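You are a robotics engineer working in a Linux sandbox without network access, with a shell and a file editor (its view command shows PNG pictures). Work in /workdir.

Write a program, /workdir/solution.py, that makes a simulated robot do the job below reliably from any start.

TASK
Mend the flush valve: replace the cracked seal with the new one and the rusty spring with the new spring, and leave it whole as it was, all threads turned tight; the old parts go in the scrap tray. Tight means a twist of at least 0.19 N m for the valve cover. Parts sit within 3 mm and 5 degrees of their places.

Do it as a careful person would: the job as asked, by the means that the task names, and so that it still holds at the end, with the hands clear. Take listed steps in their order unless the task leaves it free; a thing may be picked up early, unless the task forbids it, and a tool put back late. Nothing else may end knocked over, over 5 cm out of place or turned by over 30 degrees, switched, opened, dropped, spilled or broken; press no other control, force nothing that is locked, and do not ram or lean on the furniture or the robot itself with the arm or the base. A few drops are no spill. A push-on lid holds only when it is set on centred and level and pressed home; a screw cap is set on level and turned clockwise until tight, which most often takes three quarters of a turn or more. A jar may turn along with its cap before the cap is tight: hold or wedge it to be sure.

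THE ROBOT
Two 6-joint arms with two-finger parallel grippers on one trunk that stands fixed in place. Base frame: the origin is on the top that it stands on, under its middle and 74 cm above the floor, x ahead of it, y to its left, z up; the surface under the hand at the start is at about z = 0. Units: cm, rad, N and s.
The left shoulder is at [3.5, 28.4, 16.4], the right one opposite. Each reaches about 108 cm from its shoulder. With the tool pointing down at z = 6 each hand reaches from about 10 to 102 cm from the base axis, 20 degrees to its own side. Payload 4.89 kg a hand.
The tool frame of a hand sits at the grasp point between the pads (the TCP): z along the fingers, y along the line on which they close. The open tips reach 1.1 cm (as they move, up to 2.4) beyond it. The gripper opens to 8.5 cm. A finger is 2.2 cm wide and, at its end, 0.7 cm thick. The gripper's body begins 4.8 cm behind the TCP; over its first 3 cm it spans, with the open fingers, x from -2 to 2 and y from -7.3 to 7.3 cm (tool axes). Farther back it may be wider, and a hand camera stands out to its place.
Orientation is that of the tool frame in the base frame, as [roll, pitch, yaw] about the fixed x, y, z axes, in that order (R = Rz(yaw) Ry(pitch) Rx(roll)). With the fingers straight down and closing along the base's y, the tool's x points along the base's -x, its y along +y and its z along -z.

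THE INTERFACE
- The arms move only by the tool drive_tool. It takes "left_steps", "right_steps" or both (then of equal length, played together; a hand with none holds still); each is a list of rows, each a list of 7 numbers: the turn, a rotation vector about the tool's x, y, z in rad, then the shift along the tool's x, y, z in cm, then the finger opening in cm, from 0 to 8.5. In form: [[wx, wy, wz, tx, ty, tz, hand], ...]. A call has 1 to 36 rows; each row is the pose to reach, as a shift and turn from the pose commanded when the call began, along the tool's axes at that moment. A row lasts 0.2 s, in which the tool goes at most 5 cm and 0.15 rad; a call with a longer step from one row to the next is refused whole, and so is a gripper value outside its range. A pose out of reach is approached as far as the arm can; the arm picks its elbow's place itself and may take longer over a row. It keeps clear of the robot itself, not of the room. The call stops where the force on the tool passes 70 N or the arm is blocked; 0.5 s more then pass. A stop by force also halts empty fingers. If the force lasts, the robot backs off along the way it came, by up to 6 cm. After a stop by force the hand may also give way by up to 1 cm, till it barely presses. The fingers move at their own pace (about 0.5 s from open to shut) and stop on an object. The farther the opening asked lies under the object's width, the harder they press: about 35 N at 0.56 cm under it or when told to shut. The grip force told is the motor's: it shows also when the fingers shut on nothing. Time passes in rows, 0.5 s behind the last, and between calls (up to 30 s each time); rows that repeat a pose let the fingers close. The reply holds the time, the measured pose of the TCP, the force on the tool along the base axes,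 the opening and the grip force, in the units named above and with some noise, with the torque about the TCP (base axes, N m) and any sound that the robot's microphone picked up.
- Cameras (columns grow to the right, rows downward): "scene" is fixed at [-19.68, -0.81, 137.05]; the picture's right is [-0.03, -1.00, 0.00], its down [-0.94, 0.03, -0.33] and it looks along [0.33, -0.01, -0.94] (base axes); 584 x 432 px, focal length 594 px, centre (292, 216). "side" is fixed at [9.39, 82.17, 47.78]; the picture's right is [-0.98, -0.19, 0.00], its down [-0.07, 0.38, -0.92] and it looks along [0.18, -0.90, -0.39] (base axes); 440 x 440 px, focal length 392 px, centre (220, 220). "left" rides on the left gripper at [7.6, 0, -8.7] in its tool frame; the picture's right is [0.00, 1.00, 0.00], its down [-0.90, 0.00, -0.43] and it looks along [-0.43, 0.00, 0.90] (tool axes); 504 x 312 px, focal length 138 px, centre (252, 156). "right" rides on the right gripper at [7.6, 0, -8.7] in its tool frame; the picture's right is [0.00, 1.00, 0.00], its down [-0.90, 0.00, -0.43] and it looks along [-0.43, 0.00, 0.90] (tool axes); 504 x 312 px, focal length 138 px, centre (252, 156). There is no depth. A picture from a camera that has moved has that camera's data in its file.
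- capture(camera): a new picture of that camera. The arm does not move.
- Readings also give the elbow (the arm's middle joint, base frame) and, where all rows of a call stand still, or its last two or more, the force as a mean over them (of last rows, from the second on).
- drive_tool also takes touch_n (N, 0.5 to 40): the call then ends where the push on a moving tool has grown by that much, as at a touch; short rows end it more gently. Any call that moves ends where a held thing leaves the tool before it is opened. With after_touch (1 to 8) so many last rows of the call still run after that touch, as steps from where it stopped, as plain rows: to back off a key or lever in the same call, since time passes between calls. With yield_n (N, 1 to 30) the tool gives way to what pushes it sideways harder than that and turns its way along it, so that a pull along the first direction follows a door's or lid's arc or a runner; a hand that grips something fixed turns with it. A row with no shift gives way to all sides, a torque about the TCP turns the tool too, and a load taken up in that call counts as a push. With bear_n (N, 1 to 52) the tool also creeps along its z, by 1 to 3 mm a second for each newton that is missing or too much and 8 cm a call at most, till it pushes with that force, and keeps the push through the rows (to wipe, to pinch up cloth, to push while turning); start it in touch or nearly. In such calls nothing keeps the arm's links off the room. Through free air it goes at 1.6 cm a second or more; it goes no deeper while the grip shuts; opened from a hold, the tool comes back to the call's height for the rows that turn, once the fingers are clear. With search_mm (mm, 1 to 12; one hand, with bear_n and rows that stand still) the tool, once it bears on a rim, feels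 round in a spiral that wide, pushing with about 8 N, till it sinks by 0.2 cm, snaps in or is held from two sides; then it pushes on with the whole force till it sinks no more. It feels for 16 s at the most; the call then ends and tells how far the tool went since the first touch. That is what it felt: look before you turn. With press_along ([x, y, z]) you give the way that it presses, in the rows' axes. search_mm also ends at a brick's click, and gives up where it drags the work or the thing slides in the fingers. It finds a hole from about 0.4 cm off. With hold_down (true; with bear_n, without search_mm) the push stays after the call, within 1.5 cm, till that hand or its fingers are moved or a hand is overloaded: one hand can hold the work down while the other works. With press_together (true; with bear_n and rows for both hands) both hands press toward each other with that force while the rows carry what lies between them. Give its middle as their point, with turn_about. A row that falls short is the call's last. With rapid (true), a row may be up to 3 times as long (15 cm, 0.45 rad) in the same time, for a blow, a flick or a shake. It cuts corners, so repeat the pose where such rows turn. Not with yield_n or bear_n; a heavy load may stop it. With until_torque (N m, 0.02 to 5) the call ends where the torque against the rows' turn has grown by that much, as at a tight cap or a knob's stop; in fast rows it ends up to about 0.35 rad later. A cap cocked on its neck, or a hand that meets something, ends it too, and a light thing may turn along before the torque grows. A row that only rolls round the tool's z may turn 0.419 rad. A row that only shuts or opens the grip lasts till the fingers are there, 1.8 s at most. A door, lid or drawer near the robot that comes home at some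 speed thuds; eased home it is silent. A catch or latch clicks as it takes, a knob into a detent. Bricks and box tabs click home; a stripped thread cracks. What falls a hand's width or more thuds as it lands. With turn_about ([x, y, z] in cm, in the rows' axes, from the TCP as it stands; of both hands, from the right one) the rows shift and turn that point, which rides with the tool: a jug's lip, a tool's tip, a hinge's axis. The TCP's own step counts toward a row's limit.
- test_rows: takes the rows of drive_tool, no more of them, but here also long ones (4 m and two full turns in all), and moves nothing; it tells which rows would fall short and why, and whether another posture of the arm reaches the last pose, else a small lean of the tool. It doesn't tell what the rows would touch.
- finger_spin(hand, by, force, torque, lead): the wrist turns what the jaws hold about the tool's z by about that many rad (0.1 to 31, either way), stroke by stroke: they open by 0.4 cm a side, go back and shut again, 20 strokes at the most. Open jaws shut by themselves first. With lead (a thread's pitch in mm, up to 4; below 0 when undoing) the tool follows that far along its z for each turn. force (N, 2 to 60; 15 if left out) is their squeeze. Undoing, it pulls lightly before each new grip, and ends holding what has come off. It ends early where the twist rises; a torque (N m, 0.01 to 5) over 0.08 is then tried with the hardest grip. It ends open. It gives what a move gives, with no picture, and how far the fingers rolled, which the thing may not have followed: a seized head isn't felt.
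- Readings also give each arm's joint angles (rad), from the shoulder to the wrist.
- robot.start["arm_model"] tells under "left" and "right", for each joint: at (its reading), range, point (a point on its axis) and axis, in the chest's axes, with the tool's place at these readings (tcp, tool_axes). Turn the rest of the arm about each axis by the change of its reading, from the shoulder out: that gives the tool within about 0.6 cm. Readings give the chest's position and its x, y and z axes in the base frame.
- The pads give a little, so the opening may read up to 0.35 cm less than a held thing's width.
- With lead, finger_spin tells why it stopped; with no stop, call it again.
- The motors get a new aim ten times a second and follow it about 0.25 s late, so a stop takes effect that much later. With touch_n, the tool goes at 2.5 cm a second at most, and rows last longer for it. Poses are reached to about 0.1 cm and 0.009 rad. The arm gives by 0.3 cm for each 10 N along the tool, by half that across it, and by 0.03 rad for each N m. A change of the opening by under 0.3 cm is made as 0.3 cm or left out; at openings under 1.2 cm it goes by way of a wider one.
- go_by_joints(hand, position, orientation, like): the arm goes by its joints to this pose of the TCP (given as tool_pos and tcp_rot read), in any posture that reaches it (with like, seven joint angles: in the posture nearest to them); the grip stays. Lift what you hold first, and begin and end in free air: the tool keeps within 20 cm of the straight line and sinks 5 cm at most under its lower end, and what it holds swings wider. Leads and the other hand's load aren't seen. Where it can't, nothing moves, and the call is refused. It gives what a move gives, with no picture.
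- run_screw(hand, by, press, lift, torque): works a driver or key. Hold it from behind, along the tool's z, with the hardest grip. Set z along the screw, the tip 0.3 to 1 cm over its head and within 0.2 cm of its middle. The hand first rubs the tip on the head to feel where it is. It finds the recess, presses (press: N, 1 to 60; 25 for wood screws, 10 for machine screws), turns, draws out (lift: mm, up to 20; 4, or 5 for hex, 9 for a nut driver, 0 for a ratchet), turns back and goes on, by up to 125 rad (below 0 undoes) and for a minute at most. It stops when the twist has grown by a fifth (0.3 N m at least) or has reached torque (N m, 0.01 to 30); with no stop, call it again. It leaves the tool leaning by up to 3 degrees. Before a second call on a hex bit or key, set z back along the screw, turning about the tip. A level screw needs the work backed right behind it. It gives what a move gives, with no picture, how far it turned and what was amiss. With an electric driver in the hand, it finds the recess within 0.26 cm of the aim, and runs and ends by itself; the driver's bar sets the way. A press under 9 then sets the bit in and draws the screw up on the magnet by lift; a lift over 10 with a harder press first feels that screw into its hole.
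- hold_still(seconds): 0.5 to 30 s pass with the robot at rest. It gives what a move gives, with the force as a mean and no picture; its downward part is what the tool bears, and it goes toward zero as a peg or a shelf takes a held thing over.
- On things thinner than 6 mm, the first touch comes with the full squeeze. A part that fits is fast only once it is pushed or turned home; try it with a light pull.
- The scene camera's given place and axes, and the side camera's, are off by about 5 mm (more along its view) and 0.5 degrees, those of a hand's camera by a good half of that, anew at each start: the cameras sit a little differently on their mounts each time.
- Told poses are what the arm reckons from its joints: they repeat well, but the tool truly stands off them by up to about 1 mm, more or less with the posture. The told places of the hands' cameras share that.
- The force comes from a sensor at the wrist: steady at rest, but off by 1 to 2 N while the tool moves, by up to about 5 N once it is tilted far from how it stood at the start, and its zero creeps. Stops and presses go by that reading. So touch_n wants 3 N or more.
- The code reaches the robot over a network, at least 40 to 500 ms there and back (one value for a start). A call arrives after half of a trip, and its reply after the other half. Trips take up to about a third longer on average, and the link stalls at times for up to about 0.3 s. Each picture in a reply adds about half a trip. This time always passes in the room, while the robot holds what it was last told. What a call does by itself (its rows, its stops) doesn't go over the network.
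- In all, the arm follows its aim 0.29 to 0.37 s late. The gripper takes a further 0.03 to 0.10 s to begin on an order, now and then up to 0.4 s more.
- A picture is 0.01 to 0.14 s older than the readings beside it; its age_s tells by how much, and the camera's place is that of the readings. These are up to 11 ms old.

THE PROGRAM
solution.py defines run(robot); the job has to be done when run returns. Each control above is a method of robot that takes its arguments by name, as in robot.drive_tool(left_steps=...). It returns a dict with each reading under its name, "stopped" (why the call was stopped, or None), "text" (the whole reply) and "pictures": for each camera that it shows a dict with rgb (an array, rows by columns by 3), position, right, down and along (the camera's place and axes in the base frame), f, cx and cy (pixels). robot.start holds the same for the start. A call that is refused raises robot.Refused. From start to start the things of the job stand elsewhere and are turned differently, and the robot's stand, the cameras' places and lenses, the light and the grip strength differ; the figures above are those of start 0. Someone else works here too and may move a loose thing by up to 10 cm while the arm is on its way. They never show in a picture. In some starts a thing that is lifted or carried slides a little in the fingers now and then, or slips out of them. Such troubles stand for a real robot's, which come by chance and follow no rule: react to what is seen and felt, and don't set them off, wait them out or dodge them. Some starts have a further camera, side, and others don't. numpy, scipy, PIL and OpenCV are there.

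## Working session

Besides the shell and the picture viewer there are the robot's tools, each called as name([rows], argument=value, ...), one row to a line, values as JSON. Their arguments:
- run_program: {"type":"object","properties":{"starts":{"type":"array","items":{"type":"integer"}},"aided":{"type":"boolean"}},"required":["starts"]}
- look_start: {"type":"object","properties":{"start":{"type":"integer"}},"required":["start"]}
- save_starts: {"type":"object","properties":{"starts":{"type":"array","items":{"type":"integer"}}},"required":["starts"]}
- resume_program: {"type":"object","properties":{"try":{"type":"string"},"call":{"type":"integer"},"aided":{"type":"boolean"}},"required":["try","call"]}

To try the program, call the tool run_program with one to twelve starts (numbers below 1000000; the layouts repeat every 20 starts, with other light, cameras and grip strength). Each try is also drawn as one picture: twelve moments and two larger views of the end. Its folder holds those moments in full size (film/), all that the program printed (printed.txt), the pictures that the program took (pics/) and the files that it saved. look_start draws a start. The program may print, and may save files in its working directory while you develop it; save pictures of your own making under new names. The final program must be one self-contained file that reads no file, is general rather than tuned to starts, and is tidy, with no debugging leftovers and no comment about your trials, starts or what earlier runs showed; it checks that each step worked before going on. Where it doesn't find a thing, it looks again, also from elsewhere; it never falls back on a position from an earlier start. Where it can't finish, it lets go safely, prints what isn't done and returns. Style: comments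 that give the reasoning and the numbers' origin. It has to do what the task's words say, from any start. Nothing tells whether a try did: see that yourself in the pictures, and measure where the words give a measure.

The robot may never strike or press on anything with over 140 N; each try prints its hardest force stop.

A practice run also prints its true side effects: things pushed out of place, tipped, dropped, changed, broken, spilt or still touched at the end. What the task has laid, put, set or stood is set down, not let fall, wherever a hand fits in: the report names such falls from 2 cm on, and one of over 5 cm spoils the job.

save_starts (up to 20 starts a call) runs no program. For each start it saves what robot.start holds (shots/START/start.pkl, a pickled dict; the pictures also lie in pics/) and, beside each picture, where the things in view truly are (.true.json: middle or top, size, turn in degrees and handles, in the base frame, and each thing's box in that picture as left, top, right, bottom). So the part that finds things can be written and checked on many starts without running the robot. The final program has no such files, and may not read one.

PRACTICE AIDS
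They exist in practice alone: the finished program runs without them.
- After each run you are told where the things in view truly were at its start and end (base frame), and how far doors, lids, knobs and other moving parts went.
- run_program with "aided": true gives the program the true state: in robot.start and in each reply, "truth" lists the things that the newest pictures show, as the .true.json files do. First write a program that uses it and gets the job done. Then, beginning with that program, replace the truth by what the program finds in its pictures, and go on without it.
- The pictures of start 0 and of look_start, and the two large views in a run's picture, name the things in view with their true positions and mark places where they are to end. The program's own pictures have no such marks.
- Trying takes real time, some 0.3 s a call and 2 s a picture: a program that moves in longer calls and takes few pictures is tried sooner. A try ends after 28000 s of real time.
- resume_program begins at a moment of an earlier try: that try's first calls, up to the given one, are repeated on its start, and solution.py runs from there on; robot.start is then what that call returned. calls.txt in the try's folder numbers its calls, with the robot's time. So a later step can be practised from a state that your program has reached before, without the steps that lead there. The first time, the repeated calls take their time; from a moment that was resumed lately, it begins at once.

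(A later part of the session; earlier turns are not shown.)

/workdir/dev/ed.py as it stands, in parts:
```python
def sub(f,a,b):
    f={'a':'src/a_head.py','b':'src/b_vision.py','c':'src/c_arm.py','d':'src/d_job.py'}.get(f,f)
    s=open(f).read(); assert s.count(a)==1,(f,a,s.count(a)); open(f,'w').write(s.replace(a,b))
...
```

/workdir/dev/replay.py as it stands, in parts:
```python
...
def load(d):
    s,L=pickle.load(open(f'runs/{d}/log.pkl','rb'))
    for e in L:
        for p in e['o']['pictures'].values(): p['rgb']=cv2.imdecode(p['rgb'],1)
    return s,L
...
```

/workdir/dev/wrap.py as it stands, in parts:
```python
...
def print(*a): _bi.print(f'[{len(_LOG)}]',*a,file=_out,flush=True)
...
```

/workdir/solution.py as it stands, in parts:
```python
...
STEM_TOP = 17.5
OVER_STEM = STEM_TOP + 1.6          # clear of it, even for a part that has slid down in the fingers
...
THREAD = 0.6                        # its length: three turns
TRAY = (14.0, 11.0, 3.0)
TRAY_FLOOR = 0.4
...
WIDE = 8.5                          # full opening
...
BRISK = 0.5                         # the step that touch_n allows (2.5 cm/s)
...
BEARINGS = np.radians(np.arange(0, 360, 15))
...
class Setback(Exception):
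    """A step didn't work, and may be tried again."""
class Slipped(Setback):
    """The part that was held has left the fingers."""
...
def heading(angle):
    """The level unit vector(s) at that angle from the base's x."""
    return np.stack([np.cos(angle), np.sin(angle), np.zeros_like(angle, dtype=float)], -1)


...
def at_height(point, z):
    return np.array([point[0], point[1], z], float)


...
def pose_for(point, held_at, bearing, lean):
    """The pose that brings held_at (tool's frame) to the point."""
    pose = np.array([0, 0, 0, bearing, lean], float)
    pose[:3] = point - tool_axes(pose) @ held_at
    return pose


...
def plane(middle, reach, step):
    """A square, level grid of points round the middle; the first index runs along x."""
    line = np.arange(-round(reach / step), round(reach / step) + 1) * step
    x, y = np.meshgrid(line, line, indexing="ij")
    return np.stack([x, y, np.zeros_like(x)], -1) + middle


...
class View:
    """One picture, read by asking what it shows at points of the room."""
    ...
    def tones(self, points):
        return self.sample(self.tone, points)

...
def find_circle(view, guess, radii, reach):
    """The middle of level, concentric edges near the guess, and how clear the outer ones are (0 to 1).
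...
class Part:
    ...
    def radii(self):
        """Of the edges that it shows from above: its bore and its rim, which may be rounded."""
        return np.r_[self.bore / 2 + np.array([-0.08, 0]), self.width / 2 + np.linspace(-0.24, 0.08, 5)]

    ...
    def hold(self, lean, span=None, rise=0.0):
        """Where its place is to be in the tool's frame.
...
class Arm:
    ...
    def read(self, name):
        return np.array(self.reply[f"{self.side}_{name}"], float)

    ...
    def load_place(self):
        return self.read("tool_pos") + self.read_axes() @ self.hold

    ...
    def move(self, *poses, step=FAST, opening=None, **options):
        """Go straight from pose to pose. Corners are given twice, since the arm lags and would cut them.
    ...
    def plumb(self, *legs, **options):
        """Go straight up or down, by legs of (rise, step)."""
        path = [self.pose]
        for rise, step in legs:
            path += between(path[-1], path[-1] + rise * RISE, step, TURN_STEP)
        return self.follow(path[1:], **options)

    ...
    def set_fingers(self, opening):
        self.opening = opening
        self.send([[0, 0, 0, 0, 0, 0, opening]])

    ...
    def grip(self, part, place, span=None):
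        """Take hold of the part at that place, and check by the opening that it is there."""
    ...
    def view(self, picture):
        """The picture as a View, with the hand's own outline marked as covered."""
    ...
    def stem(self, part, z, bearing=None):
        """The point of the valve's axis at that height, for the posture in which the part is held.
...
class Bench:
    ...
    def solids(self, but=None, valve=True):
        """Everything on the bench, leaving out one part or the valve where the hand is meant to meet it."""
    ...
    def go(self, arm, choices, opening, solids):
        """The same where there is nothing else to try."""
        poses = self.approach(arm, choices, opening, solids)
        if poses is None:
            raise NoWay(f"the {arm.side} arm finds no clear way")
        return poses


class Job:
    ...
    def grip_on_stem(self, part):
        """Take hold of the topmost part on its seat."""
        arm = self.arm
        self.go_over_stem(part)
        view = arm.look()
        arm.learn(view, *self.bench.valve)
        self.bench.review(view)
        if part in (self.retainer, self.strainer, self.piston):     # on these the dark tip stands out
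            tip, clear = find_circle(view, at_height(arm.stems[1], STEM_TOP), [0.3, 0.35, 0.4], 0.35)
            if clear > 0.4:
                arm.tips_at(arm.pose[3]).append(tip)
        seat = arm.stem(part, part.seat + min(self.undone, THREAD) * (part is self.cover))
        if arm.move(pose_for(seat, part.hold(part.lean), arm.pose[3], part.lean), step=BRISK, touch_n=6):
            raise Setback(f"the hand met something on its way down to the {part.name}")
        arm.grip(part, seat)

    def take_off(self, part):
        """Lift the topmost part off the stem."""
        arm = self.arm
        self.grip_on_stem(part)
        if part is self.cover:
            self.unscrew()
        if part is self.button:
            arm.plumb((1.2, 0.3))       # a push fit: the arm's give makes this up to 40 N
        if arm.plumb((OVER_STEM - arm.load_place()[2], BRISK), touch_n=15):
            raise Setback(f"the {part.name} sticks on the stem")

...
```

```bash
cd /workdir && tail -c +29001 src/d_job.py
```

```text
n(height / 2 - 0.2, 1.4))
                  + ahead * (ahead @ [PAD, 0, tip] - min(length / 2 - 0.1, 1.4)))
        high = np.hypot(length, height) / 2 + 1.2
        stages = [(height + 2, TIP_FROM), (height / 2, TIP_FROM), (high, TIP_FROM),
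                  (high, TIP_TO), (length / 2, TIP_TO)]
        return [pose_for(place + z * UP, middle, bearing, lean) for z, lean in stages]

    def tip_over(self, part):
        """Give the part that was just set down a quarter turn about the line on which the fingers close."""
        arm = self.arm
        over, low, lifted, tipped, rested = self.tipping(part, part.place, arm.pose[3])
        arm.move(arm.pose + 2 * RISE, over, opening=part.opening)
        arm.move(low, step=0.35, touch_n=4)
        arm.grip(part, part.place)
        arm.move(lifted, tipped, step=1.5)
        arm.hold = (part.place - rested[:3]) @ tool_axes(rested)
        part.lying = rested[3] if part.lying is None else None
        self.lower_onto(0)
        arm.release("bench")
        part.place[2] = 0

    def find_tray(self):
        """Look at the tray again, since it is loose and may have been moved. Returns the picture."""
        arm, bench, screens = self.arm, self.bench, []
        if arm.load:
            # Seen 0.3 rad off the fingers' direction, it is amid the picture and 10 cm clear of the held part.
            lean, height = arm.pose[4], 26
            eyes = at_height(bench.tray[0], height) - height * np.tan(lean - 0.3) * heading(BEARINGS)
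            choices = [[pose_for(eye, EYE, bearing, lean)] for eye, bearing in zip(eyes, BEARINGS)]
            bench.go(arm, choices, arm.opening, bench.solids())
            view, held = arm.look(), arm.load_place()
            screens.append(Solid(held, held[2] + arm.load.width, arm.load.width / 2 + 0.5, bottom=held[2]))
        else:
            view = self.look_down(bench.tray[0], 25, arm.pose[4])
        tray = find_rectangle([view], orange, TRAY, at_height(bench.tray[0], 0.8 * TRAY[2]), 24)
        tray = tray or find_rectangle([view] + bench.fixed_views(), orange, TRAY, at_height(BENCH, TRAY[2] / 2), 55)
        if tray is None:
            raise NoWay(f"the {arm.side} arm doesn't get to see the scrap tray")
        for part in bench.parts:
            place = find_in_tray(view, part, tray, screens) if part.where == "tray" else None
            if place is not None and apart(place, part.place) > part.width:     # else the hand knew it better
                part.place = place
        bench.tray = tray
        return view

    def scrap(self):
        """Set the held part down in the tray, where the fingers have most room to open."""
        arm, part = self.arm, self.arm.load
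        self.find_tray()
        middle, yaw = self.bench.tray
        opening = arm.read("finger_gap") + 1.0
        # The small spring goes toward one end, which leaves the rest to the seal.
        shifts = (-3.6, 3.6) if part is self.old_spring else (-3, -2, -1, 1, 2, 3)
        choices = [[pose_for(at_height(middle + shift * heading(yaw), z), arm.hold, yaw + bearing, arm.pose[4])
                    for z in (TRAY[2] + 1, TRAY_FLOOR)] for shift in shifts for bearing in BEARINGS]
        self.bench.go(arm, choices, opening, self.bench.solids())
        self.lower_onto(TRAY_FLOOR)
        arm.release("bench", opening)
        self.find_tray()
        if self.bench.floor(part.place) != TRAY_FLOOR:
            raise Setback(f"the scrap tray isn't under the {part.name}")
        part.where = "tray"

    # Building up

    def thread_on(self, meets, rests):
        """Lead the held part down the stem, given its underside's height as it meets the tip and as it rests."""
        arm, part = self.arm, self.arm.load
        seated = rests + min(0.8 * part.height, 0.5 * (meets - rests))      # it may have slid down in the fingers
        for attempt in range(5):
            # The bore has only 0.1 cm of play. Where it lands on the tip, the hand feels round for the way in.
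            aim = arm.stem(part, meets + 0.6) + 0.2 * (attempt > 1) * heading(attempt * 2 * np.pi / 3)
            touched = arm.move(pose_for(aim, arm.hold, arm.pose[3], part.lean), step=BRISK, touch_n=6)
            if (touched or arm.plumb((-1.3, 0.15), touch_n=6)) and arm.load_place()[2] > seated:
                arm.send([[0] * 6 + [arm.opening]] * 2, bear_n=7, search_mm=5, press_along=(-UP @ arm.axes).tolist())
            for _ in range(3):      # a stop may come from rubbing on the stem
                depth = arm.load_place()[2] - rests
                if depth > 0.25:
                    arm.plumb((min(0.6 - depth, 0), BRISK), (-min(depth, 0.6) - 0.6, GENTLE), touch_n=7)
            # The seat's height proves the stack below, whose thinnest part measures 1 cm.
            if arm.load_place()[2] < rests - 0.45:
                raise Setback(f"the {part.name} finds nothing to rest on")
            if arm.load_place()[2] < seated:
                return
            if arm.plumb((max(meets + 0.6 - arm.load_place()[2], 0.6), BRISK), touch_n=15):
                break
        raise Setback(f"the {part.name} doesn't go down the stem")

    def centre_spring(self):
        """Lift the seated spring a little, feel the stem from four sides, and set it down midway.

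        Its wide bore has 0.3 cm of play to each side, which would use up all that the task allows.
        """
        arm, play = self.arm, 0.3
        middle = arm.pose + 0.5 * RISE
        for side in heading(middle[3] + np.array([0, np.pi / 2])):
            side, ends = np.r_[side, 0, 0], []
            for sense in (-1, 1):
                arm.move(middle, middle + sense * 2.5 * play * side, step=GENTLE, touch_n=3.5)
                ends.append((arm.pose - middle) @ side)
            if abs(np.ptp(ends) - 2 * play) < play / 2:     # else a stop didn't come from the stem
                middle += np.mean(ends) * side
        arm.move(middle, middle - 1.1 * RISE, step=GENTLE, touch_n=4)

    def fit_ring(self):
        """See how the held ring sits in the fingers, and lead it to its seat."""
        arm, part = self.arm, self.arm.load
        view = arm.look()
        arm.learn(view, *self.bench.valve)
        top = arm.load_place() + part.height * UP
        seen, clear = find_circle(view, top, part.radii, 0.7)
        if clear > 0.3:
            arm.hold = arm.in_tool(seen - part.height * UP)
        self.thread_on(STEM_TOP, part.seat)
        if part is self.new_spring:
            self.centre_spring()
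        arm.release("stem")

    def fit_cover(self):
        """Set the cover on its thread, run it down clockwise, and tighten it by the measured twist."""
        arm, cover = self.arm, self.cover
        arm.settle()
        self.thread_on(STEM_TOP - cover.height + 0.6, cover.seat + THREAD)     # its roof is 0.6 cm thick
        self.undone = THREAD
        ahead, back = self.roll_room()
        stroke = back - ahead
        for _ in range(12):
            self.regrip_cover(back)
            before = arm.links(arm.pose[None])[2][0]
            snug = arm.roll(-stroke, step=0.3, bear_n=4, until_torque=0.15)
            back = abs(arm.links(arm.pose[None])[2][0] - before)
            self.undone -= PITCH * back / (2 * np.pi)
            if snug:
                break
        self.regrip_cover(back)
        arm.release("stem")
        idle = arm.read("torque")[2]
        arm.grip(cover, arm.stem(cover, cover.seat))
        # The twist rises over the last half radian, to 0.4 N m where the cover bottoms.
        twists = [0.0]
        while len(twists) < 30 and twists[-1] < 0.42:
            arm.roll(-0.04)
            twists.append(arm.read("torque")[2] - idle)
        arm.release("stem")
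        # Cocked on its thread it would also be stiff, but a turn or more too soon.
        if max(twists) < TIGHT or self.undone > PITCH:
            raise Setback("the valve cover doesn't get tight")
        print(f"The valve cover took a twist of {max(twists):.2f} N m.")

    def fit_button(self):
        """Set the button on the stem's tip, press it home with the fingertips, and try it with a light pull."""
        arm, button = self.arm, self.button
        arm.settle()
        self.thread_on(STEM_TOP, button.seat + 0.1)
        holding = arm.pose
        holding[2] = button.seat + button.hold(0.0)[2]
        over = holding + (button.seat + button.height + tip_reach(0) + 0.6 - holding[2]) * RISE
        # A push fit takes up to 24 N, more than a weak grip would pass on.
        for push in (24, 32):
            arm.release("stem")
            arm.move(over)
            arm.set_fingers(0.0)
            arm.plumb((-2.2, 0.2), touch_n=push)
            arm.move(over)
            arm.set_fingers(button.opening)
            arm.move(holding, step=BRISK, touch_n=6)
            arm.grip(button, arm.stem(button, button.seat))
            # Home, it holds 19 N; loose, it would come along with its own 0.5 N.
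            if arm.plumb((0.5, 0.06), touch_n=4):
                arm.release("stem")
                return
            arm.plumb((-0.7, GENTLE), touch_n=4)
        raise Setback("the push button doesn't snap home")

    # The whole

    def lies_well(self, part, goal):
        """Find a part that has gone astray on its way to bench or tray, and tell whether it got there even so."""
        bench = self.bench
        if goal == "tray" and apart(part.place, bench.tray[0]) < 20:
            view = self.find_tray()
            place = find_in_tray(view, part, bench.tray, bench.solids(part))
            if place is not None and not (part.sure and bench.floor(part.place) != TRAY_FLOOR):
                part.place, part.sure = place, True
                return True
        self.locate(part)
        return (bench.floor(part.place) == TRAY_FLOOR) == (goal == "tray")

    def attempt(self, part, goal):
        """One try at bringing the part from wherever it is to the bench, the tray or the stem."""
        if self.arm.stems is None:
            self.gauge()
        if part.where == "stem":
            self.take_off(part)
        elif goal == "stem":
            self.fetch(part)
        elif self.lies_well(part, goal):
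            part.where = goal
            return
        else:
            self.pick_up(part)
        if goal == "bench":
            self.park()
        elif goal == "tray":
            self.scrap()
        else:
            self.go_over_stem(part)
            {self.cover: self.fit_cover, self.button: self.fit_button}.get(part, self.fit_ring)()
            self.back_off()

    def make_room(self, part):
        """Move a neighbour away from a part that the hand can't get at; tell whether there was one."""
        bench, span = self.bench, 15        # what the leaning hand covers
        others = [other for other in bench.parts if other is not part and other.where == "bench"
                  and other.sure and apart(other.place, part.place) < span]
        if others:
            other = min(others, key=lambda other: apart(other.place, part.place) - other.height)
            self.locate(other)
            self.pick_up(other)
            bench.bare[apart(bench.ground, part.place) < span] = False
            self.park()
        return bool(others)

    def transfer(self, part, goal):
        """Bring one part to its goal, beginning anew after each setback; tell whether it got there."""
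        far = self.bench.tray[0] if goal == "tray" else part.place if goal == "stem" else None
        # Beyond 72 cm a leaning hand has few bearings left.
        swap = far is not None and apart(far, self.arm.base) > 72 > apart(far, self.idle.base)
        tries, crowded = 0, False
        while tries < 10 and self.arm.reply["time_s"] < TIME_LIMIT:
            try:
                if tries:
                    self.let_go()
                if swap and not (crowded and self.make_room(part)):
                    self.change_arms()
                self.attempt(part, goal)
                return True
            except Setback as setback:
                print(f"Setback: {setback}.")
                tries += 3 if isinstance(setback, Lost) else 1
                swap = isinstance(setback, (NoWay, Lost))       # the other arm reaches and sees other places
                crowded = isinstance(setback, Crowded) and not crowded
                self.take_stock(self.arm.load or part, setback)
        return False

    def take_stock(self, part, setback):
        """Note where the part is likeliest to be after the setback."""
        valve = self.bench.valve[0]
        if isinstance(setback, Slipped):
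            self.arm.release("stem" if apart(self.arm.load_place(), valve) < 0.6 else "bench")
            part.place[2], part.sure, part.turns, part.lying = 0, False, 0, None
        elif isinstance(setback, Missed) and part.where == "stem":
            part.where, part.place, part.sure = "bench", valve, False
        elif isinstance(setback, Lost) and part.place is not None and apart(part.place, valve) < 3:
            part.where = "stem"
        part.upset = True

    def back_off(self):
        """Lift the hand clear of the work. A part that sticks on the stem is left there, as far down as it goes."""
        arm = self.arm
        if not self.bench.valve or apart(arm.pose, self.bench.valve[0]) > 3:
            arm.move(arm.raised(arm.pose, max(arm.pose[2], 8)))
        elif not arm.load:
            arm.plumb((max(STEM_TOP + 5 - arm.pose[2], 0), FAST))
        elif arm.plumb((max(OVER_STEM - arm.load_place()[2], 0), BRISK), touch_n=12):
            arm.plumb((arm.load.seat - arm.load_place()[2], 2 * GENTLE), touch_n=6)
            arm.release("stem")
            self.back_off()

    def let_go(self):
        """Get the hand empty and clear, without dropping what it holds."""
        arm = self.arm
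        self.back_off()
        if not arm.load:
            return
        try:
            self.park()
        except NoWay:       # then it goes onto whatever is under it
            arm.plumb((-0.5 - arm.load_place()[2], 2 * GENTLE), touch_n=4)
            arm.release("stem" if apart(arm.load_place(), self.bench.valve[0]) < 0.6 else "bench")
        self.back_off()

    def mend(self):
        self.survey()
        for part, goal in list(self.steps):
            if self.transfer(part, goal):
                self.steps.remove((part, goal))
                print(f"The {part.name} is {'in' if goal == 'tray' else 'on'} the {goal}.")
            elif goal == "tray" and part.where != "stem":
                self.let_go()       # the valve can be mended all the same
            else:
                raise GiveUp(f"the {part.name} can't be brought to the {goal}")

    def stand_down(self):
        """End with the hands empty and clear, however the job went."""
        for _ in range(3):
            try:
                self.let_go()
                self.rest(self.arm)
                return
            except Setback as setback:
                print(f"Setback: {setback}.")
                if isinstance(setback, Slipped):
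                    self.arm.load = None


def run(robot):
    job = Job(robot)
    try:
        job.mend()
    except (GiveUp, Setback) as reason:
        print(f"Giving up: {reason}.")
    job.stand_down()
    if job.steps:
        print("Not done:", ", ".join(f"the {part.name} to the {goal}" for part, goal in job.steps))
    else:
        print("The valve is mended.")
```

```bash
cd /workdir && ls runs/037_start3013 runs/037_start3013/pics | head -60; sed -n 55,100p runs/037_start3013/calls.txt | cut -c1-200; cat dev/pic.py; cat dev/wrap.py; cat dev/x7.py
```

```text
runs/037_start3013:
calls.txt
film
film.png
pics
printed.txt
solution.py

runs/037_start3013/pics:
000_left.json
000_left.png
000_right.json
000_right.png
000_scene.json
000_scene.png
000_side.json
000_side.png
014_right.json
014_right.png
018_right.json
018_right.png
021_right.json
021_right.png
025_right.json
025_right.png
031_right.json
031_right.png
049_right.json
049_right.png
088_right.json
088_right.png
097_right.json
097_right.png
105_right.json
105_right.png
113_right.json
113_right.png
121_right.json
121_right.png
129_right.json
129_right.png
137_right.json
137_right.png
145_right.json
145_right.png
153_right.json
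153_right.png
55 86.4 s drive_tool
56 90.2 s drive_tool
57 91.8 s drive_tool
58 95.8 s drive_tool
59 97.7 s drive_tool
60 101.6 s drive_tool
61 103.4 s drive_tool
62 108.1 s drive_tool
63 109.5 s drive_tool
64 110.6 s drive_tool
65 110.8 s test_rows
66 111.1 s test_rows
67 114.3 s drive_tool
68 115.3 s drive_tool
69 115.5 s capture
70 120.2 s drive_tool
71 121.3 s drive_tool
72 121.5 s test_rows
73 121.8 s test_rows
74 123.7 s drive_tool
75 124.6 s drive_tool
76 124.9 s capture
77 129.6 s drive_tool
78 130.6 s drive_tool
79 130.9 s test_rows
80 131.1 s test_rows
81 133.0 s drive_tool
82 134.0 s drive_tool
83 134.3 s capture
84 138.9 s drive_tool
85 139.9 s drive_tool
86 140.2 s test_rows
87 140.5 s test_rows
88 142.3 s drive_tool
89 143.4 s drive_tool
90 143.6 s capture
91 148.2 s drive_tool
92 149.3 s drive_tool
93 149.5 s test_rows
94 149.7 s test_rows
95 151.6 s drive_tool
96 152.6 s drive_tool
97 152.9 s capture
98 157.5 s drive_tool
99 158.5 s drive_tool
100 158.8 s test_rows
# pic.py cols scale crop(l,t,r,b|-|c) RUN:call ...  -> pics/m.png
import pickle,sys,os,numpy as np,cv2
if os.path.exists('pics/m.png'): os.remove('pics/m.png')
cols,sc,crop=int(sys.argv[1]),float(sys.argv[2]),sys.argv[3]
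if crop=='c': crop='217,152,287,222'
C={}; ims=[]; run=None
for a in sys.argv[4:]:
    if ':' in a: run,a=a.split(':')
    if run not in C: C[run]=pickle.load(open(f'runs/{run}/log.pkl','rb'))[1]
    im=cv2.imdecode(list(C[run][int(a)-1]['o']['pictures'].values())[0]['rgb'],1)[...,::-1]
    if crop!='-': l,t,r,b=map(int,crop.split(',')); im=im[t:b,l:r]
    im=cv2.resize(np.ascontiguousarray(im),None,fx=sc,fy=sc,interpolation=cv2.INTER_CUBIC)
    cv2.putText(im,f'{run[-7:]}:{a}',(2,10),0,0.35,(0,255,255)); ims.append(im)
h=max(i.shape[0] for i in ims); w=max(i.shape[1] for i in ims)
M=np.zeros((h*((len(ims)+cols-1)//cols),w*cols,3),np.uint8)
for k,i in enumerate(ims): M[k//cols*h:k//cols*h+i.shape[0],k%cols*w:k%cols*w+i.shape[1]]=i
cv2.imwrite('pics/m.png',M); print(M.shape)


# ---- development wrapper: logging and watchdog only
import time as _t, pickle as _pk, sys as _sys, signal as _sg, traceback as _tb, builtins as _bi
cv2.setNumThreads(1)
_LOG=[]; _T0=_t.time(); _LIMIT=2200; _sg.alarm(_LIMIT+200); _out=open('log.txt','w')
def print(*a): _bi.print(f'[{len(_LOG)}]',*a,file=_out,flush=True)
class _Spy:
    def __init__(s,r): s.r=r; s.start=r.start; s.Refused=r.Refused
    def __getattr__(s,n):
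        f=getattr(s.r,n)
        def call(**kw):
            if _t.time()-_T0>_LIMIT: raise RuntimeError('watchdog')
            t=_t.time(); o=f(**kw)
            st=[x.name for x in _tb.extract_stack()[:-1] if x.filename.endswith('solution.py') and x.name not in('run','mend','<genexpr>','send')]
            e={k:v for k,v in o.items() if k not in('text','pictures')}
            e['pictures']={c:dict(p,rgb=cv2.imencode('.png',p['rgb'])[1]) for c,p in o['pictures'].items()}
            _LOG.append(dict(n=n,kw=kw,o=e,st=st,t=t-_T0,dt=_t.time()-t))
            s.truth=o.pop('truth',None) or getattr(s,'__dict__').get('truth')
            return o
        return call
_run=run
def run(robot):
    try: _run(_Spy(robot))
    except BaseException: print(_tb.format_exc()); _bi.print('CRASH')
    finally:
        _pk.dump((robot.start,_LOG),open('log.pkl','wb')); _bi.print('real',round(_t.time()-_T0),'cpu',round(_t.process_time()),open('log.txt').read().splitlines()[-1:])

# dev only: lets go of two random parts in mid-carry, to exercise the recovery
import sys as _s
_ALL=[(n,k) for n in('push button','valve cover','spring retainer','strainer','piston') for k in(0,1)]+[(n,0) for n in('rusty spring','cracked seal','new seal','new spring')]
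_move=Arm.move; _cnt={}; _plan={}
def _mv(self,*poses,**kw):
    if not _plan:
        rng=np.random.default_rng(int(self.robot.start['pictures']['scene']['rgb'].sum()))
        for i in rng.choice(len(_ALL),2,replace=False): _plan[_ALL[i]]=rng.uniform(0.05,0.7)
    if self.load and _s._getframe(1).f_code.co_name=='approach' and apart(poses[0],poses[-1])>8:
        n=_cnt[self.load.name]=_cnt.get(self.load.name,-1)+1
        if (self.load.name,n) in _plan:
            f=_plan[self.load.name,n]; f=1-f if self.pose[2]>15 else f
            mid=(1-f)*poses[0]+f*poses[-2]; _move(self,poses[0]); start=self.pose; start[3]=poses[0][3]-wrap(poses[0][3]-start[3])
            path=between(start,mid,3.5,TURN_STEP)+between(mid,poses[-2],3.5,TURN_STEP)[:2]; path=[start]+path[:35]; self.opening=WIDE; print('DROP',self.load.name,np.round(mid,1))
            self.send(self.rows_for(path,[0]*(len(path)-3)+[WIDE]*3)); self.set_fingers(0.0)
    return _move(self,*poses,**kw)
Arm.move=_mv
```

```bash
cd /workdir && python -c "
import cv2,numpy as np
R='runs/037_start3013/'
a=cv2.imread(R+'pics/049_right.png')[110:260,170:335];b=cv2.imread(R+'pics/088_right.png')[110:260,170:335];c=cv2.imread(R+'pics/153_right.png')[110:260,170:335]
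m=cv2.resize(np.hstack([a,b,c]),None,fx=2.6,fy=2.6,interpolation=cv2.INTER_CUBIC)
cv2.imwrite('pics/m.png',m)
"; ls runs/037_start3013/film; cat dev/show.py; cat dev/x8.py; cat dev/ed.py
```

```text
00_0s.png
01_17s.png
02_29s.png
03_46s.png
04_64s.png
05_81s.png
06_92s.png
07_110s.png
08_130s.png
09_158s.png
10_176s.png
11_205s.png
# show.py RUN from to thing : one line per call of a try's log
import pickle,sys,numpy as np
np.set_printoptions(precision=2,suppress=True,linewidth=250)
s,L=pickle.load(open(f'runs/{sys.argv[1]}/log.pkl','rb'))
a,b=int(sys.argv[2]),int(sys.argv[3]); names=sys.argv[4:]
f=lambda v,n=2:'('+' '.join(f'{x:.{n}f}' for x in v)+')'
for k,e in list(enumerate(L,1))[a-1:b]:
    o=e['o']
    if e['n']=='test_rows': continue
    T=' '.join(f"{t['name'][:9]}{f(t.get('centre',t.get('top')),1)}{t.get('yaw',0):.0f}" for t in o.get('truth',[]) if any(n in t['name'] for n in names))
    if e['n']=='capture': print(k,'capture',e['kw']['camera'],'/'.join(e['st'][1:]),T); continue
    sd='left' if 'left_steps' in e['kw'] or e['kw'].get('hand')=='left' else 'right'
    kw={x:y for x,y in e['kw'].items() if 'steps' not in x}
    extra={x:y for x,y in o.items() if not x.startswith(('left_','right_','chest','stopped')) and x not in('stopped','time_s','truth','pictures') and 'allow' not in x}
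    print(k,f"{o['time_s']:.0f}s",'/'.join(e['st'][-2:]),' '.join(f'{x}={y}' for x,y in kw.items() if x!='press_along'),f(o[sd+'_tool_pos']),f"y{o[sd+'_tcp_rot'][2]:.2f}",'F'+f(o[sd+'_wrist_force'],1),'T'+f(o[sd+'_torque']),'g',o[sd+'_finger_gap'],o[sd+'_gripper_force'],(o['stopped'] or '').replace('stopped in ','STOP ').replace(' (right hand)','').replace('the force on the tool changed by as much as was asked','touch').split('; the commanded')[0][:170],str(extra)[:150] if extra else '',T)

# dev only: lets cover and button slide down in the fingers, unknown to the program
_done=set()
def _slide(arm,key,less=0.0):
    if key in _done or arm.load.lean: return
    _done.add(key)
    rng=np.random.default_rng(int(arm.robot.start['pictures']['scene']['rgb'].sum())+len(_done))
    s=rng.uniform(1.0,3.2) if arm.load.height>5 else rng.uniform(0.4,1.0)
    print('SLIDE',key,round(s,2)); part,arm.load=arm.load,None
    arm.set_fingers(part.opening); arm.plumb((s-less,BRISK)); arm.set_fingers(0.0); arm.load=part
_un=Job.unscrew
def _u(self): _un(self); _slide(self.arm,'off',0.8)
Job.unscrew=_u
_pu=Job.pick_up
_g=Arm.grip
import sys as _s
def _gr(self,part,place,span=None):
    _g(self,part,place,span)
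    if _s._getframe(1).f_code.co_name=='pick_up': _slide(self,part.name)
Arm.grip=_gr
def sub(f,a,b):
    f={'a':'src/a_head.py','b':'src/b_vision.py','c':'src/c_arm.py','d':'src/d_job.py'}.get(f,f)
    s=open(f).read(); assert s.count(a)==1,(f,a,s.count(a)); open(f,'w').write(s.replace(a,b))
def span(f,a,b,new):
    f={'a':'src/a_head.py','b':'src/b_vision.py','c':'src/c_arm.py','d':'src/d_job.py'}.get(f,f)
    s=open(f).read(); assert s.count(a)==1,(f,a,s.count(a)); i=s.index(a); j=s.index(b,i+1) if b else len(s); open(f,'w').write(s[:i]+new+s[j:])
```

View /workdir/pics/m.png

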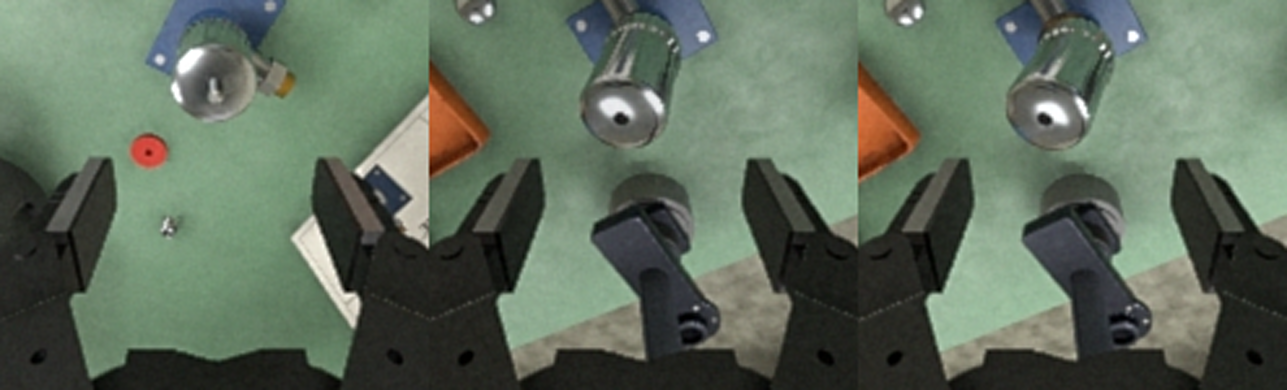

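```bash
cd /workdir && cat runs/037_start3013/pics/088_right.json; echo; cat > dev/hole.py <<'E'
import sys,json,glob,os,numpy as np,cv2
sys.path.insert(0,'.')
from solution import *
def pic(p):
    j=json.load(open(p[:-4]+'.json')); j['rgb']=cv2.imread(p)[...,::-1].copy(); return j
for d in sorted(glob.glob('runs/03[37]_start*')):
    n=0
    for p in sorted(glob.glob(d+'/pics/*_right.png')+glob.glob(d+'/pics/*_left.png'))[6:12]:
        j=pic(p); a=np.array(j['along']); e=np.array(j['position'])
        if abs(a[2]+0.9)>0.02 or not 34.5<e[2]<37: continue
        ax=e+7.6*at_height(a,0)/np.hypot(*a[:2])
        v=View(j); tip=at_height(ax,STEM_TOP+0.3)
        h,c=find_circle(v,tip,[0.37,0.45],2.0)
        print(p[5:],np.round(h-tip,2)[:2],round(c,2),round(float(v.tones(plane(h,0.15,0.05))[...,2].mean()),2))
E
timeout 200 python dev/hole.py
```

```text
{"position": [25.82, -13.78, 35.51], "right": [-0.4961, -0.8683, -0.0032], "down": [-0.7838, 0.4463, 0.4317], "along": [-0.3734, 0.2166, -0.902], "f": 138.5, "cx": 252.0, "cy": 156.0, "age_s": 0.055}
033_start2000/pics/048_right.png [-0.68  0.32] 0.49 0.01
033_start2001/pics/048_right.png [-2.    1.96] 0.46 0.54
033_start2002/pics/049_right.png [-0.04  0.08] 0.56 0.15
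033_start2003/pics/047_right.png [-0.4 -2. ] 0.45 -0.66
033_start2004/pics/049_right.png [-0.48  0.68] 0.67 0.29
033_start2005/pics/047_right.png [-0.08 -0.12] 0.5 0.1
033_start2006/pics/050_right.png [-0.64  0.6 ] 0.61 0.07
033_start2007/pics/049_right.png [-0.88  0.8 ] 0.52 0.0
033_start2008/pics/047_right.png [-0.72  0.88] 0.45 -0.05
033_start2009/pics/050_right.png [-0.44  0.12] 0.6 0.11
033_start2010/pics/049_right.png [-0.72  0.68] 0.51 0.17
033_start2011/pics/048_right.png [-0.04 -0.16] 0.55 0.06
037_start3000/pics/048_right.png [-0.64  0.64] 0.58 0.24
037_start3001/pics/047_right.png [ 1.16 -2.  ] 0.55 -0.44
037_start3002/pics/047_right.png [0.04 0.28] 0.56 0.03
037_start3003/pics/047_right.png [-2.    1.56] 0.47 0.49
037_start3012/pics/049_right.png [2.   1.96] 0.53 -0.25
037_start3013/pics/049_right.png [-0.2   0.52] 0.55 0.06
037_start3013/pics/088_right.png [-0.16  1.4 ] 0.74 -1.1
037_start3013/pics/097_right.png [-0.08  1.56] 0.73 -0.93
037_start3013/pics/105_right.png [-0.08  1.64] 0.74 -1.04
037_start3013/pics/113_right.png [-0.04  1.64] 0.73 -1.05
037_start3014/pics/048_right.png [-0.32  0.52] 0.56 0.24
037_start3015/pics/049_right.png [0.08 0.04] 0.49 0.1
037_start3016/pics/047_left.png [-1.8   1.36] 0.52 -0.41
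037_start3017/pics/048_right.png [2.   1.64] 0.65 -0.35
037_start3018/pics/048_right.png [-0.2  0. ] 0.57 0.11
037_start3019/pics/047_right.png [-2.   -0.88] 0.48 0.56
```

```bash
cd /workdir && python - <<'E'
exec(open('dev/ed.py').read())
sub('d','''        seat = arm.stem(part, part.seat + min(self.undone, THREAD) * (part is self.cover))
        if arm.move(''','''        if part is self.cover and part.upset and self.grip_hanging_cover(view):
            return
        seat = arm.stem(part, part.seat + min(self.undone, THREAD) * (part is self.cover))
        if arm.move(''')
sub('d','''    def take_off(self, part):''','''    def grip_hanging_cover(self, view):
        """Right and grip a cover that fell back askew, with its roof on the stem's tip; tell whether it had."""
        arm, cover = self.arm, self.cover
        tip = arm.stem(cover, STEM_TOP + ROOF / 2)
        hole, _ = find_circle(view, tip, cover.radii[:2], 2.0)      # at that tilt its wall meets the retainer
        # The empty hole has a light of -1, chrome or the stem's tip about 0.
        if view.tones(plane(hole, 0.15, 0.05))[..., 2].mean() > -0.55:
            return False
        # The fingers close along the tilt. Once upright it may sink to its thread, so they grip it midway.
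        place, tilt = arm.stem(cover, (STEM_TOP + ROOF - cover.height + cover.seat + THREAD) / 2), hole - tip
        way = [at_height(place + tilt / 2, OVER_STEM + 1.2), place + tilt / 2, place]
        choices = [[pose_for(point, cover.hold(0.0), bearing, 0.0) for point in way]
                   for bearing in BEARINGS if abs(tilt @ heading(bearing)) < 0.4]
        _, low, centred = self.bench.go(arm, choices, WIDE, self.bench.solids(valve=False))
        if arm.move(low, step=BRISK, touch_n=6):
            raise Setback("the hand met something on its way down to the tilted valve cover")
        arm.move(centred, step=BRISK)
        arm.grip(cover, place)
        return True

    def take_off(self, part):''')
sub('d','''STEM_TOP - cover.height + 0.6, cover.seat + THREAD)     # its roof is 0.6 cm thick''','''STEM_TOP + ROOF - cover.height, cover.seat + THREAD)''')
sub('a','''TRAY = (14.0''','''ROOF = 0.6                          # the cover's thickness where the stem passes through it
TRAY = (14.0''')
E
cat > dev/x9.py <<'E'

# dev only: lets the cover fall back over the stem, several times
_n={'off':0,'on':0}; _rng=[]
def _fall(job,key):
    arm=job.arm
    if not _rng: _rng.append(np.random.default_rng(int(arm.robot.start['pictures']['scene']['rgb'].sum())))
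    r=_rng[0]; _n[key]+=1
    if _n[key]>(4 if key=='off' else 1): return
    z,s,a=r.uniform(10.8,14),r.uniform(0.1,0.55),r.uniform(0,6.28)
    arm.plumb((z-arm.load_place()[2],BRISK)); p=arm.pose; p[:3]+=s*heading(a); arm.move(p,step=0.3)
    print('FALL',key,round(z,1),np.round(s*heading(a)[:2],2))
    arm.set_fingers(7.0); raise Slipped('forced')
_un=Job.unscrew
def _u(self): _un(self); _fall(self,'off')
Job.unscrew=_u
_fc=Job.fit_cover
def _f(self): _fall(self,'on'); _fc(self)
Job.fit_cover=_f
_gh=Job.grip_hanging_cover
def _g(self,view):
    tip=self.arm.stem(self.cover,STEM_TOP+0.3); h,c=find_circle(view,tip,self.cover.radii[:2],2.0)
    t=[np.round(np.array(x['centre'])-at_height(tip,0),1) for x in self.robot.truth or [] if x['name']=='valve cover']
    print('HOLE',np.round(h-tip,2)[:2],round(c,2),round(float(view.tones(plane(h,0.15,0.05))[...,2].mean()),2),'true',t)
    return _gh(self,view)
Job.grip_hanging_cover=_g
_in=Job.__init__
def _i(self,robot): _in(self,robot); self.steps=self.steps[:2]+self.steps[-2:]
Job.__init__=_i
E
cat src/*.py dev/x9.py dev/wrap.py > solution.py; python -c "import ast;ast.parse(open('solution.py').read())"
```

```text
(no output)
```

run_program(starts=[153,155,156,149,150,151], aided=true)

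```text
start 153: the program ran to its end; ended at 357 s after 256 calls; force stops 0; side effects: none; picture: runs/038_start153/film.png
truly, at the start (base frame, cm): new seal middle [19.6, -25.0, 0.5], turned 27.0 degrees; new spring middle [26.4, -33.4, 1.0], turned 118.0 degrees; valve cover middle [19.3, -10.0, 11.5], turned -90.0 degrees; push button middle [19.3, -10.0, 17.6], turned -90.0 degrees; scrap top [22.8, 17.0, 0.4], turned -90.0 degrees; leaflet middle [51.7, -7.2, 13.3], turned -93.0 degrees
truly, at the end (base frame, cm): new seal middle [19.6, -25.0, 0.5], turned 27.0 degrees; new spring middle [26.4, -33.4, 1.0], turned 118.0 degrees; valve cover middle [19.3, -10.0, 11.5], turned 123.0 degrees; push button middle [19.3, -10.0, 17.6], turned -90.0 degrees; scrap top [22.8, 17.0, 0.4], turned -90.0 degrees
real 340 cpu 4 ['[256] The valve is mended.']

start 155: the program ran to its end; ended at 485 s after 298 calls; force stops 0; side effects: none; picture: runs/038_start155/film.png
truly, at the start (base frame, cm): new seal middle [5.0, 11.4, 0.5], turned 12.0 degrees; new spring middle [21.3, -7.3, 1.0], turned -84.0 degrees; valve cover middle [14.3, 5.0, 11.5], turned -90.0 degrees; push button middle [14.3, 5.0, 17.6], turned -90.0 degrees
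truly, at the end (base frame, cm): new seal middle [5.0, 11.4, 0.5], turned 12.0 degrees; new spring middle [21.3, -7.3, 1.0], turned -84.0 degrees; valve cover middle [14.3, 5.0, 11.5], turned 84.0 degrees; push button middle [14.3, 5.0, 17.6], turned -90.0 degrees; scrap top [17.8, 32.0, 0.4], turned -90.0 degrees
real 459 cpu 5 ['[298] The valve is mended.']

start 156: the program ran to its end; ended at 431 s after 244 calls; force stops 0; side effects: none; picture: runs/038_start156/film.png
truly, at the start (base frame, cm): new seal middle [25.6, 21.9, 0.5], turned -78.0 degrees; new spring middle [10.5, 8.3, 1.0], turned 60.0 degrees; valve cover middle [25.7, 5.0, 11.5], turned 90.0 degrees; push button middle [25.7, 5.0, 17.6], turned 90.0 degrees; scrap top [22.2, -22.0, 0.4], turned 90.0 degrees
truly, at the end (base frame, cm): new seal middle [25.6, 21.9, 0.5], turned -78.0 degrees; new spring middle [10.5, 8.3, 1.0], turned 60.0 degrees; valve cover middle [25.7, 5.0, 11.5], turned -10.0 degrees; push button middle [25.7, 5.0, 17.6], turned 90.0 degrees; scrap top [22.2, -22.0, 0.4], turned 90.0 degrees
real 400 cpu 4 ['[244] The valve is mended.']

start 149: the program ran to its end; ended at 417 s after 257 calls; force stops 0; side effects: none; picture: runs/038_start149/film.png
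truly, at the start (base frame, cm): new seal middle [39.1, -16.9, 0.5], turned 71.0 degrees; new spring middle [30.2, -29.0, 1.0], turned -147.0 degrees; valve cover middle [24.3, -15.0, 11.5], turned -90.0 degrees; push button middle [24.3, -15.0, 17.6], turned -90.0 degrees; scrap top [27.8, 12.0, 0.4], turned -90.0 degrees; leaflet middle [57.9, -12.5, 13.3], turned -87.0 degrees
truly, at the end (base frame, cm): new seal middle [39.1, -16.9, 0.5], turned 71.0 degrees; new spring middle [30.2, -29.0, 1.0], turned -147.0 degrees; valve cover middle [24.3, -15.0, 11.5], turned 131.0 degrees; push button middle [24.3, -15.0, 17.7], turned -105.0 degrees; scrap top [27.8, 12.0, 0.4], turned -90.0 degrees
real 398 cpu 4 ['[257] The valve is mended.']

start 150: the program ran to its end; ended at 215 s after 157 calls; force stops 0; side effects: none; picture: runs/038_start150/film.png
truly, at the start (base frame, cm): new seal middle [13.3, -15.0, 0.5], turned -151.0 degrees; new spring middle [30.6, -9.5, 1.0], turned -150.0 degrees; valve cover middle [24.3, -5.0, 11.5], turned -90.0 degrees; push button middle [24.3, -5.0, 17.6], turned -90.0 degrees; scrap top [27.8, 22.0, 0.4], turned -90.0 degrees; leaflet middle [57.9, -3.1, 13.3], turned -83.0 degrees
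truly, at the end (base frame, cm): new seal middle [13.3, -15.0, 0.5], turned -151.0 degrees; new spring middle [30.6, -9.5, 1.0], turned -150.0 degrees; valve cover middle [23.8, -5.7, 13.3], turned 174.0 degrees; push button middle [24.1, -18.9, 1.2], turned -90.0 degrees; scrap top [27.8, 22.0, 0.4], turned -90.0 degrees
real 216 cpu 4 ['[157] Not done: the valve cover to the bench, the valve cover to the stem, the push button to the stem']

start 151: the program ran to its end; ended at 431 s after 261 calls; force stops 0; side effects: none; picture: runs/038_start151/film.png
truly, at the start (base frame, cm): new seal middle [23.5, -20.5, 0.5], turned 176.0 degrees; new spring middle [30.8, -15.6, 1.0], turned 157.0 degrees; valve cover middle [24.3, -5.0, 11.5], turned -90.0 degrees; push button middle [24.3, -5.0, 17.6], turned -90.0 degrees; scrap top [27.8, 22.0, 0.4], turned -90.0 degrees; leaflet middle [59.2, 8.3, 13.3], turned -100.0 degrees
truly, at the end (base frame, cm): new seal middle [23.5, -20.5, 0.5], turned 176.0 degrees; new spring middle [30.8, -15.6, 1.0], turned 157.0 degrees; valve cover middle [24.3, -5.0, 11.5], turned 4.0 degrees; push button middle [24.3, -5.0, 17.6], turned -105.0 degrees; scrap top [27.8, 22.0, 0.4], turned -90.0 degrees
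real 402 cpu 4 ['[261] The valve is mended.']
```

```bash
cd /workdir && for d in runs/038_*; do echo == $d; grep -v "forced\|FALL" $d/log.txt | sed 's/array//; s/Setback: the hand met something on its way down to/MET/' | cut -c1-110; done
```

```text
== runs/038_start149
[35] The push button is on the bench.
[71] HOLE [-0.52 -0.08] 0.72 -0.37 true [([-0.1, -0. , 13.7])]
[86] HOLE [-0.6  -0.12] 0.73 -0.37 true [([-0.1, -0. , 13.7])]
[101] HOLE [ 1.52 -1.68] 0.82 -1.75 true [([ 0.5, -0.7, 13.3])]
[120] HOLE [-0.84  1.6 ] 0.66 -0.98 true [([-0.3,  0.8, 13.4])]
[135] The valve cover is on the bench.
[162] HOLE [0.12 0.44] 0.63 -0.83 true [([ 0. , -0. , 13.7])]
[219] The valve cover took a twist of 0.45 N m.
[220] The valve cover is on the stem.
[252] The push button is on the stem.
[257] The valve is mended.
== runs/038_start150
[35] The push button is on the bench.
[71] HOLE [-0.52  0.32] 0.7 -0.82 true [([-0.2,  0. , 13.7])]
[90] HOLE [-1.64 -1.48] 0.77 -0.17 true [([-0.8, -0.6, 13.3])]
[91] MET the valve cover.
[97] HOLE [-1.68 -1.44] 0.77 -0.21 true [([-0.8, -0.6, 13.3])]
[98] MET the valve cover.
[104] HOLE [-1.68 -1.4 ] 0.78 -0.25 true [([-0.8, -0.6, 13.3])]
[105] MET the valve cover.
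[111] HOLE [-1.72 -1.36] 0.78 -0.31 true [([-0.8, -0.6, 13.3])]
[112] MET the valve cover.
[118] HOLE [-1.76 -1.28] 0.8 -0.42 true [([-0.8, -0.6, 13.3])]
[119] MET the valve cover.
[125] HOLE [-1.8 -1.2] 0.79 -0.54 true [([-0.8, -0.6, 13.3])]
[126] MET the valve cover.
[132] HOLE [-1.84 -1.16] 0.78 -0.61 true [([-0.8, -0.6, 13.3])]
[151] HOLE [-1.04 -1.96] 0.8 -0.42 true [([-0.6, -0.8, 13.3])]
[152] MET the valve cover.
[152] Giving up: the valve cover can't be brought to the bench.
[157] Not done: the valve cover to the bench, the valve cover to the stem, the push button to the stem
== runs/038_start151
[35] The push button is on the bench.
[71] HOLE [0.56 1.4 ] 0.53 0.55 true [([ 0. , -0. , 12.1])]
[92] HOLE [0.52 1.4 ] 0.54 0.52 true [([ 0. , -0. , 12.1])]
[113] HOLE [-0.12  0.6 ] 0.71 -0.84 true [([ 0. ,  0.1, 13.7])]
[132] HOLE [-0.04  1.88] 0.79 -1.06 true [([-0.1,  0.8, 13.3])]
[147] The valve cover is on the bench.
[174] HOLE [0.64 1.36] 0.54 0.51 true [([ 0. , -0. , 12.1])]
[223] The valve cover took a twist of 0.61 N m.
[224] The valve cover is on the stem.
[256] The push button is on the stem.
[261] The valve is mended.
== runs/038_start153
[35] The push button is on the bench.
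[71] HOLE [-0.68  0.4 ] 0.68 -0.93 true [([-0. ,  0.1, 13.7])]
[90] HOLE [-1.88  0.72] 0.75 -0.76 true [([-0.7,  0.3, 13.3])]
[109] HOLE [0.44 1.12] 0.8 -1.69 true [([ 0.2,  0.4, 13.6])]
[128] HOLE [-0.08 -2.  ] 0.72 -0.79 true [([-0. , -0.8, 13.4])]
[143] The valve cover is on the bench.
[170] HOLE [0.12 0.64] 0.61 -0.9 true [([ 0.1,  0.1, 13.7])]
[219] The valve cover took a twist of 0.86 N m.
[220] The valve cover is on the stem.
[251] The push button is on the stem.
[256] The valve is mended.
== runs/038_start155
[35] The push button is on the bench.
[71] HOLE [1.2 1.2] 0.82 -1.92 true [([ 0.6,  0.4, 13.5])]
[90] HOLE [-1.44  0.64] 0.79 -1.6 true [([-0.5,  0.3, 13.5])]
[109] HOLE [0.48 0.24] 0.74 -1.36 true [([ 0.6,  0.1, 13.7])]
[128] HOLE [-0.64 -2.  ] 0.75 -1.15 true [([-0.1, -0.8, 13.4])]
[143] The valve cover is on the bench.
[170] HOLE [ 0.72 -0.48] 0.78 -1.04 true [([ 0.3, -0.1, 13.7])]
[199] Setback: the valve cover finds nothing to rest on.
[208] HOLE [ 1.76 -1.32] 0.63 -0.38 true [([ 0.1,  0. , 12.1])]
[260] The valve cover took a twist of 0.44 N m.
[261] The valve cover is on the stem.
[293] The push button is on the stem.
[298] The valve is mended.
== runs/038_start156
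[35] The push button is on the bench.
[71] HOLE [0.44 0.32] 0.58 -0.7 true [([ 0.1, -0. , 13.7])]
[90] HOLE [0.28 0.48] 0.59 -0.67 true [([-0. ,  0.1, 13.7])]
[109] HOLE [-0.08  0.48] 0.57 -0.44 true [([-0. , -0.1, 13.7])]
[124] HOLE [-0.72  1.88] 0.49 0.33 true [([-0.9, -0. , 13.3])]
[135] The valve cover is on the bench.
[162] HOLE [-0.84 -0.2 ] 0.48 -1.19 true [([-0.1, -0. , 13.7])]
[206] The valve cover took a twist of 0.58 N m.
[207] The valve cover is on the stem.
[239] The push button is on the stem.
[244] The valve is mended.
```

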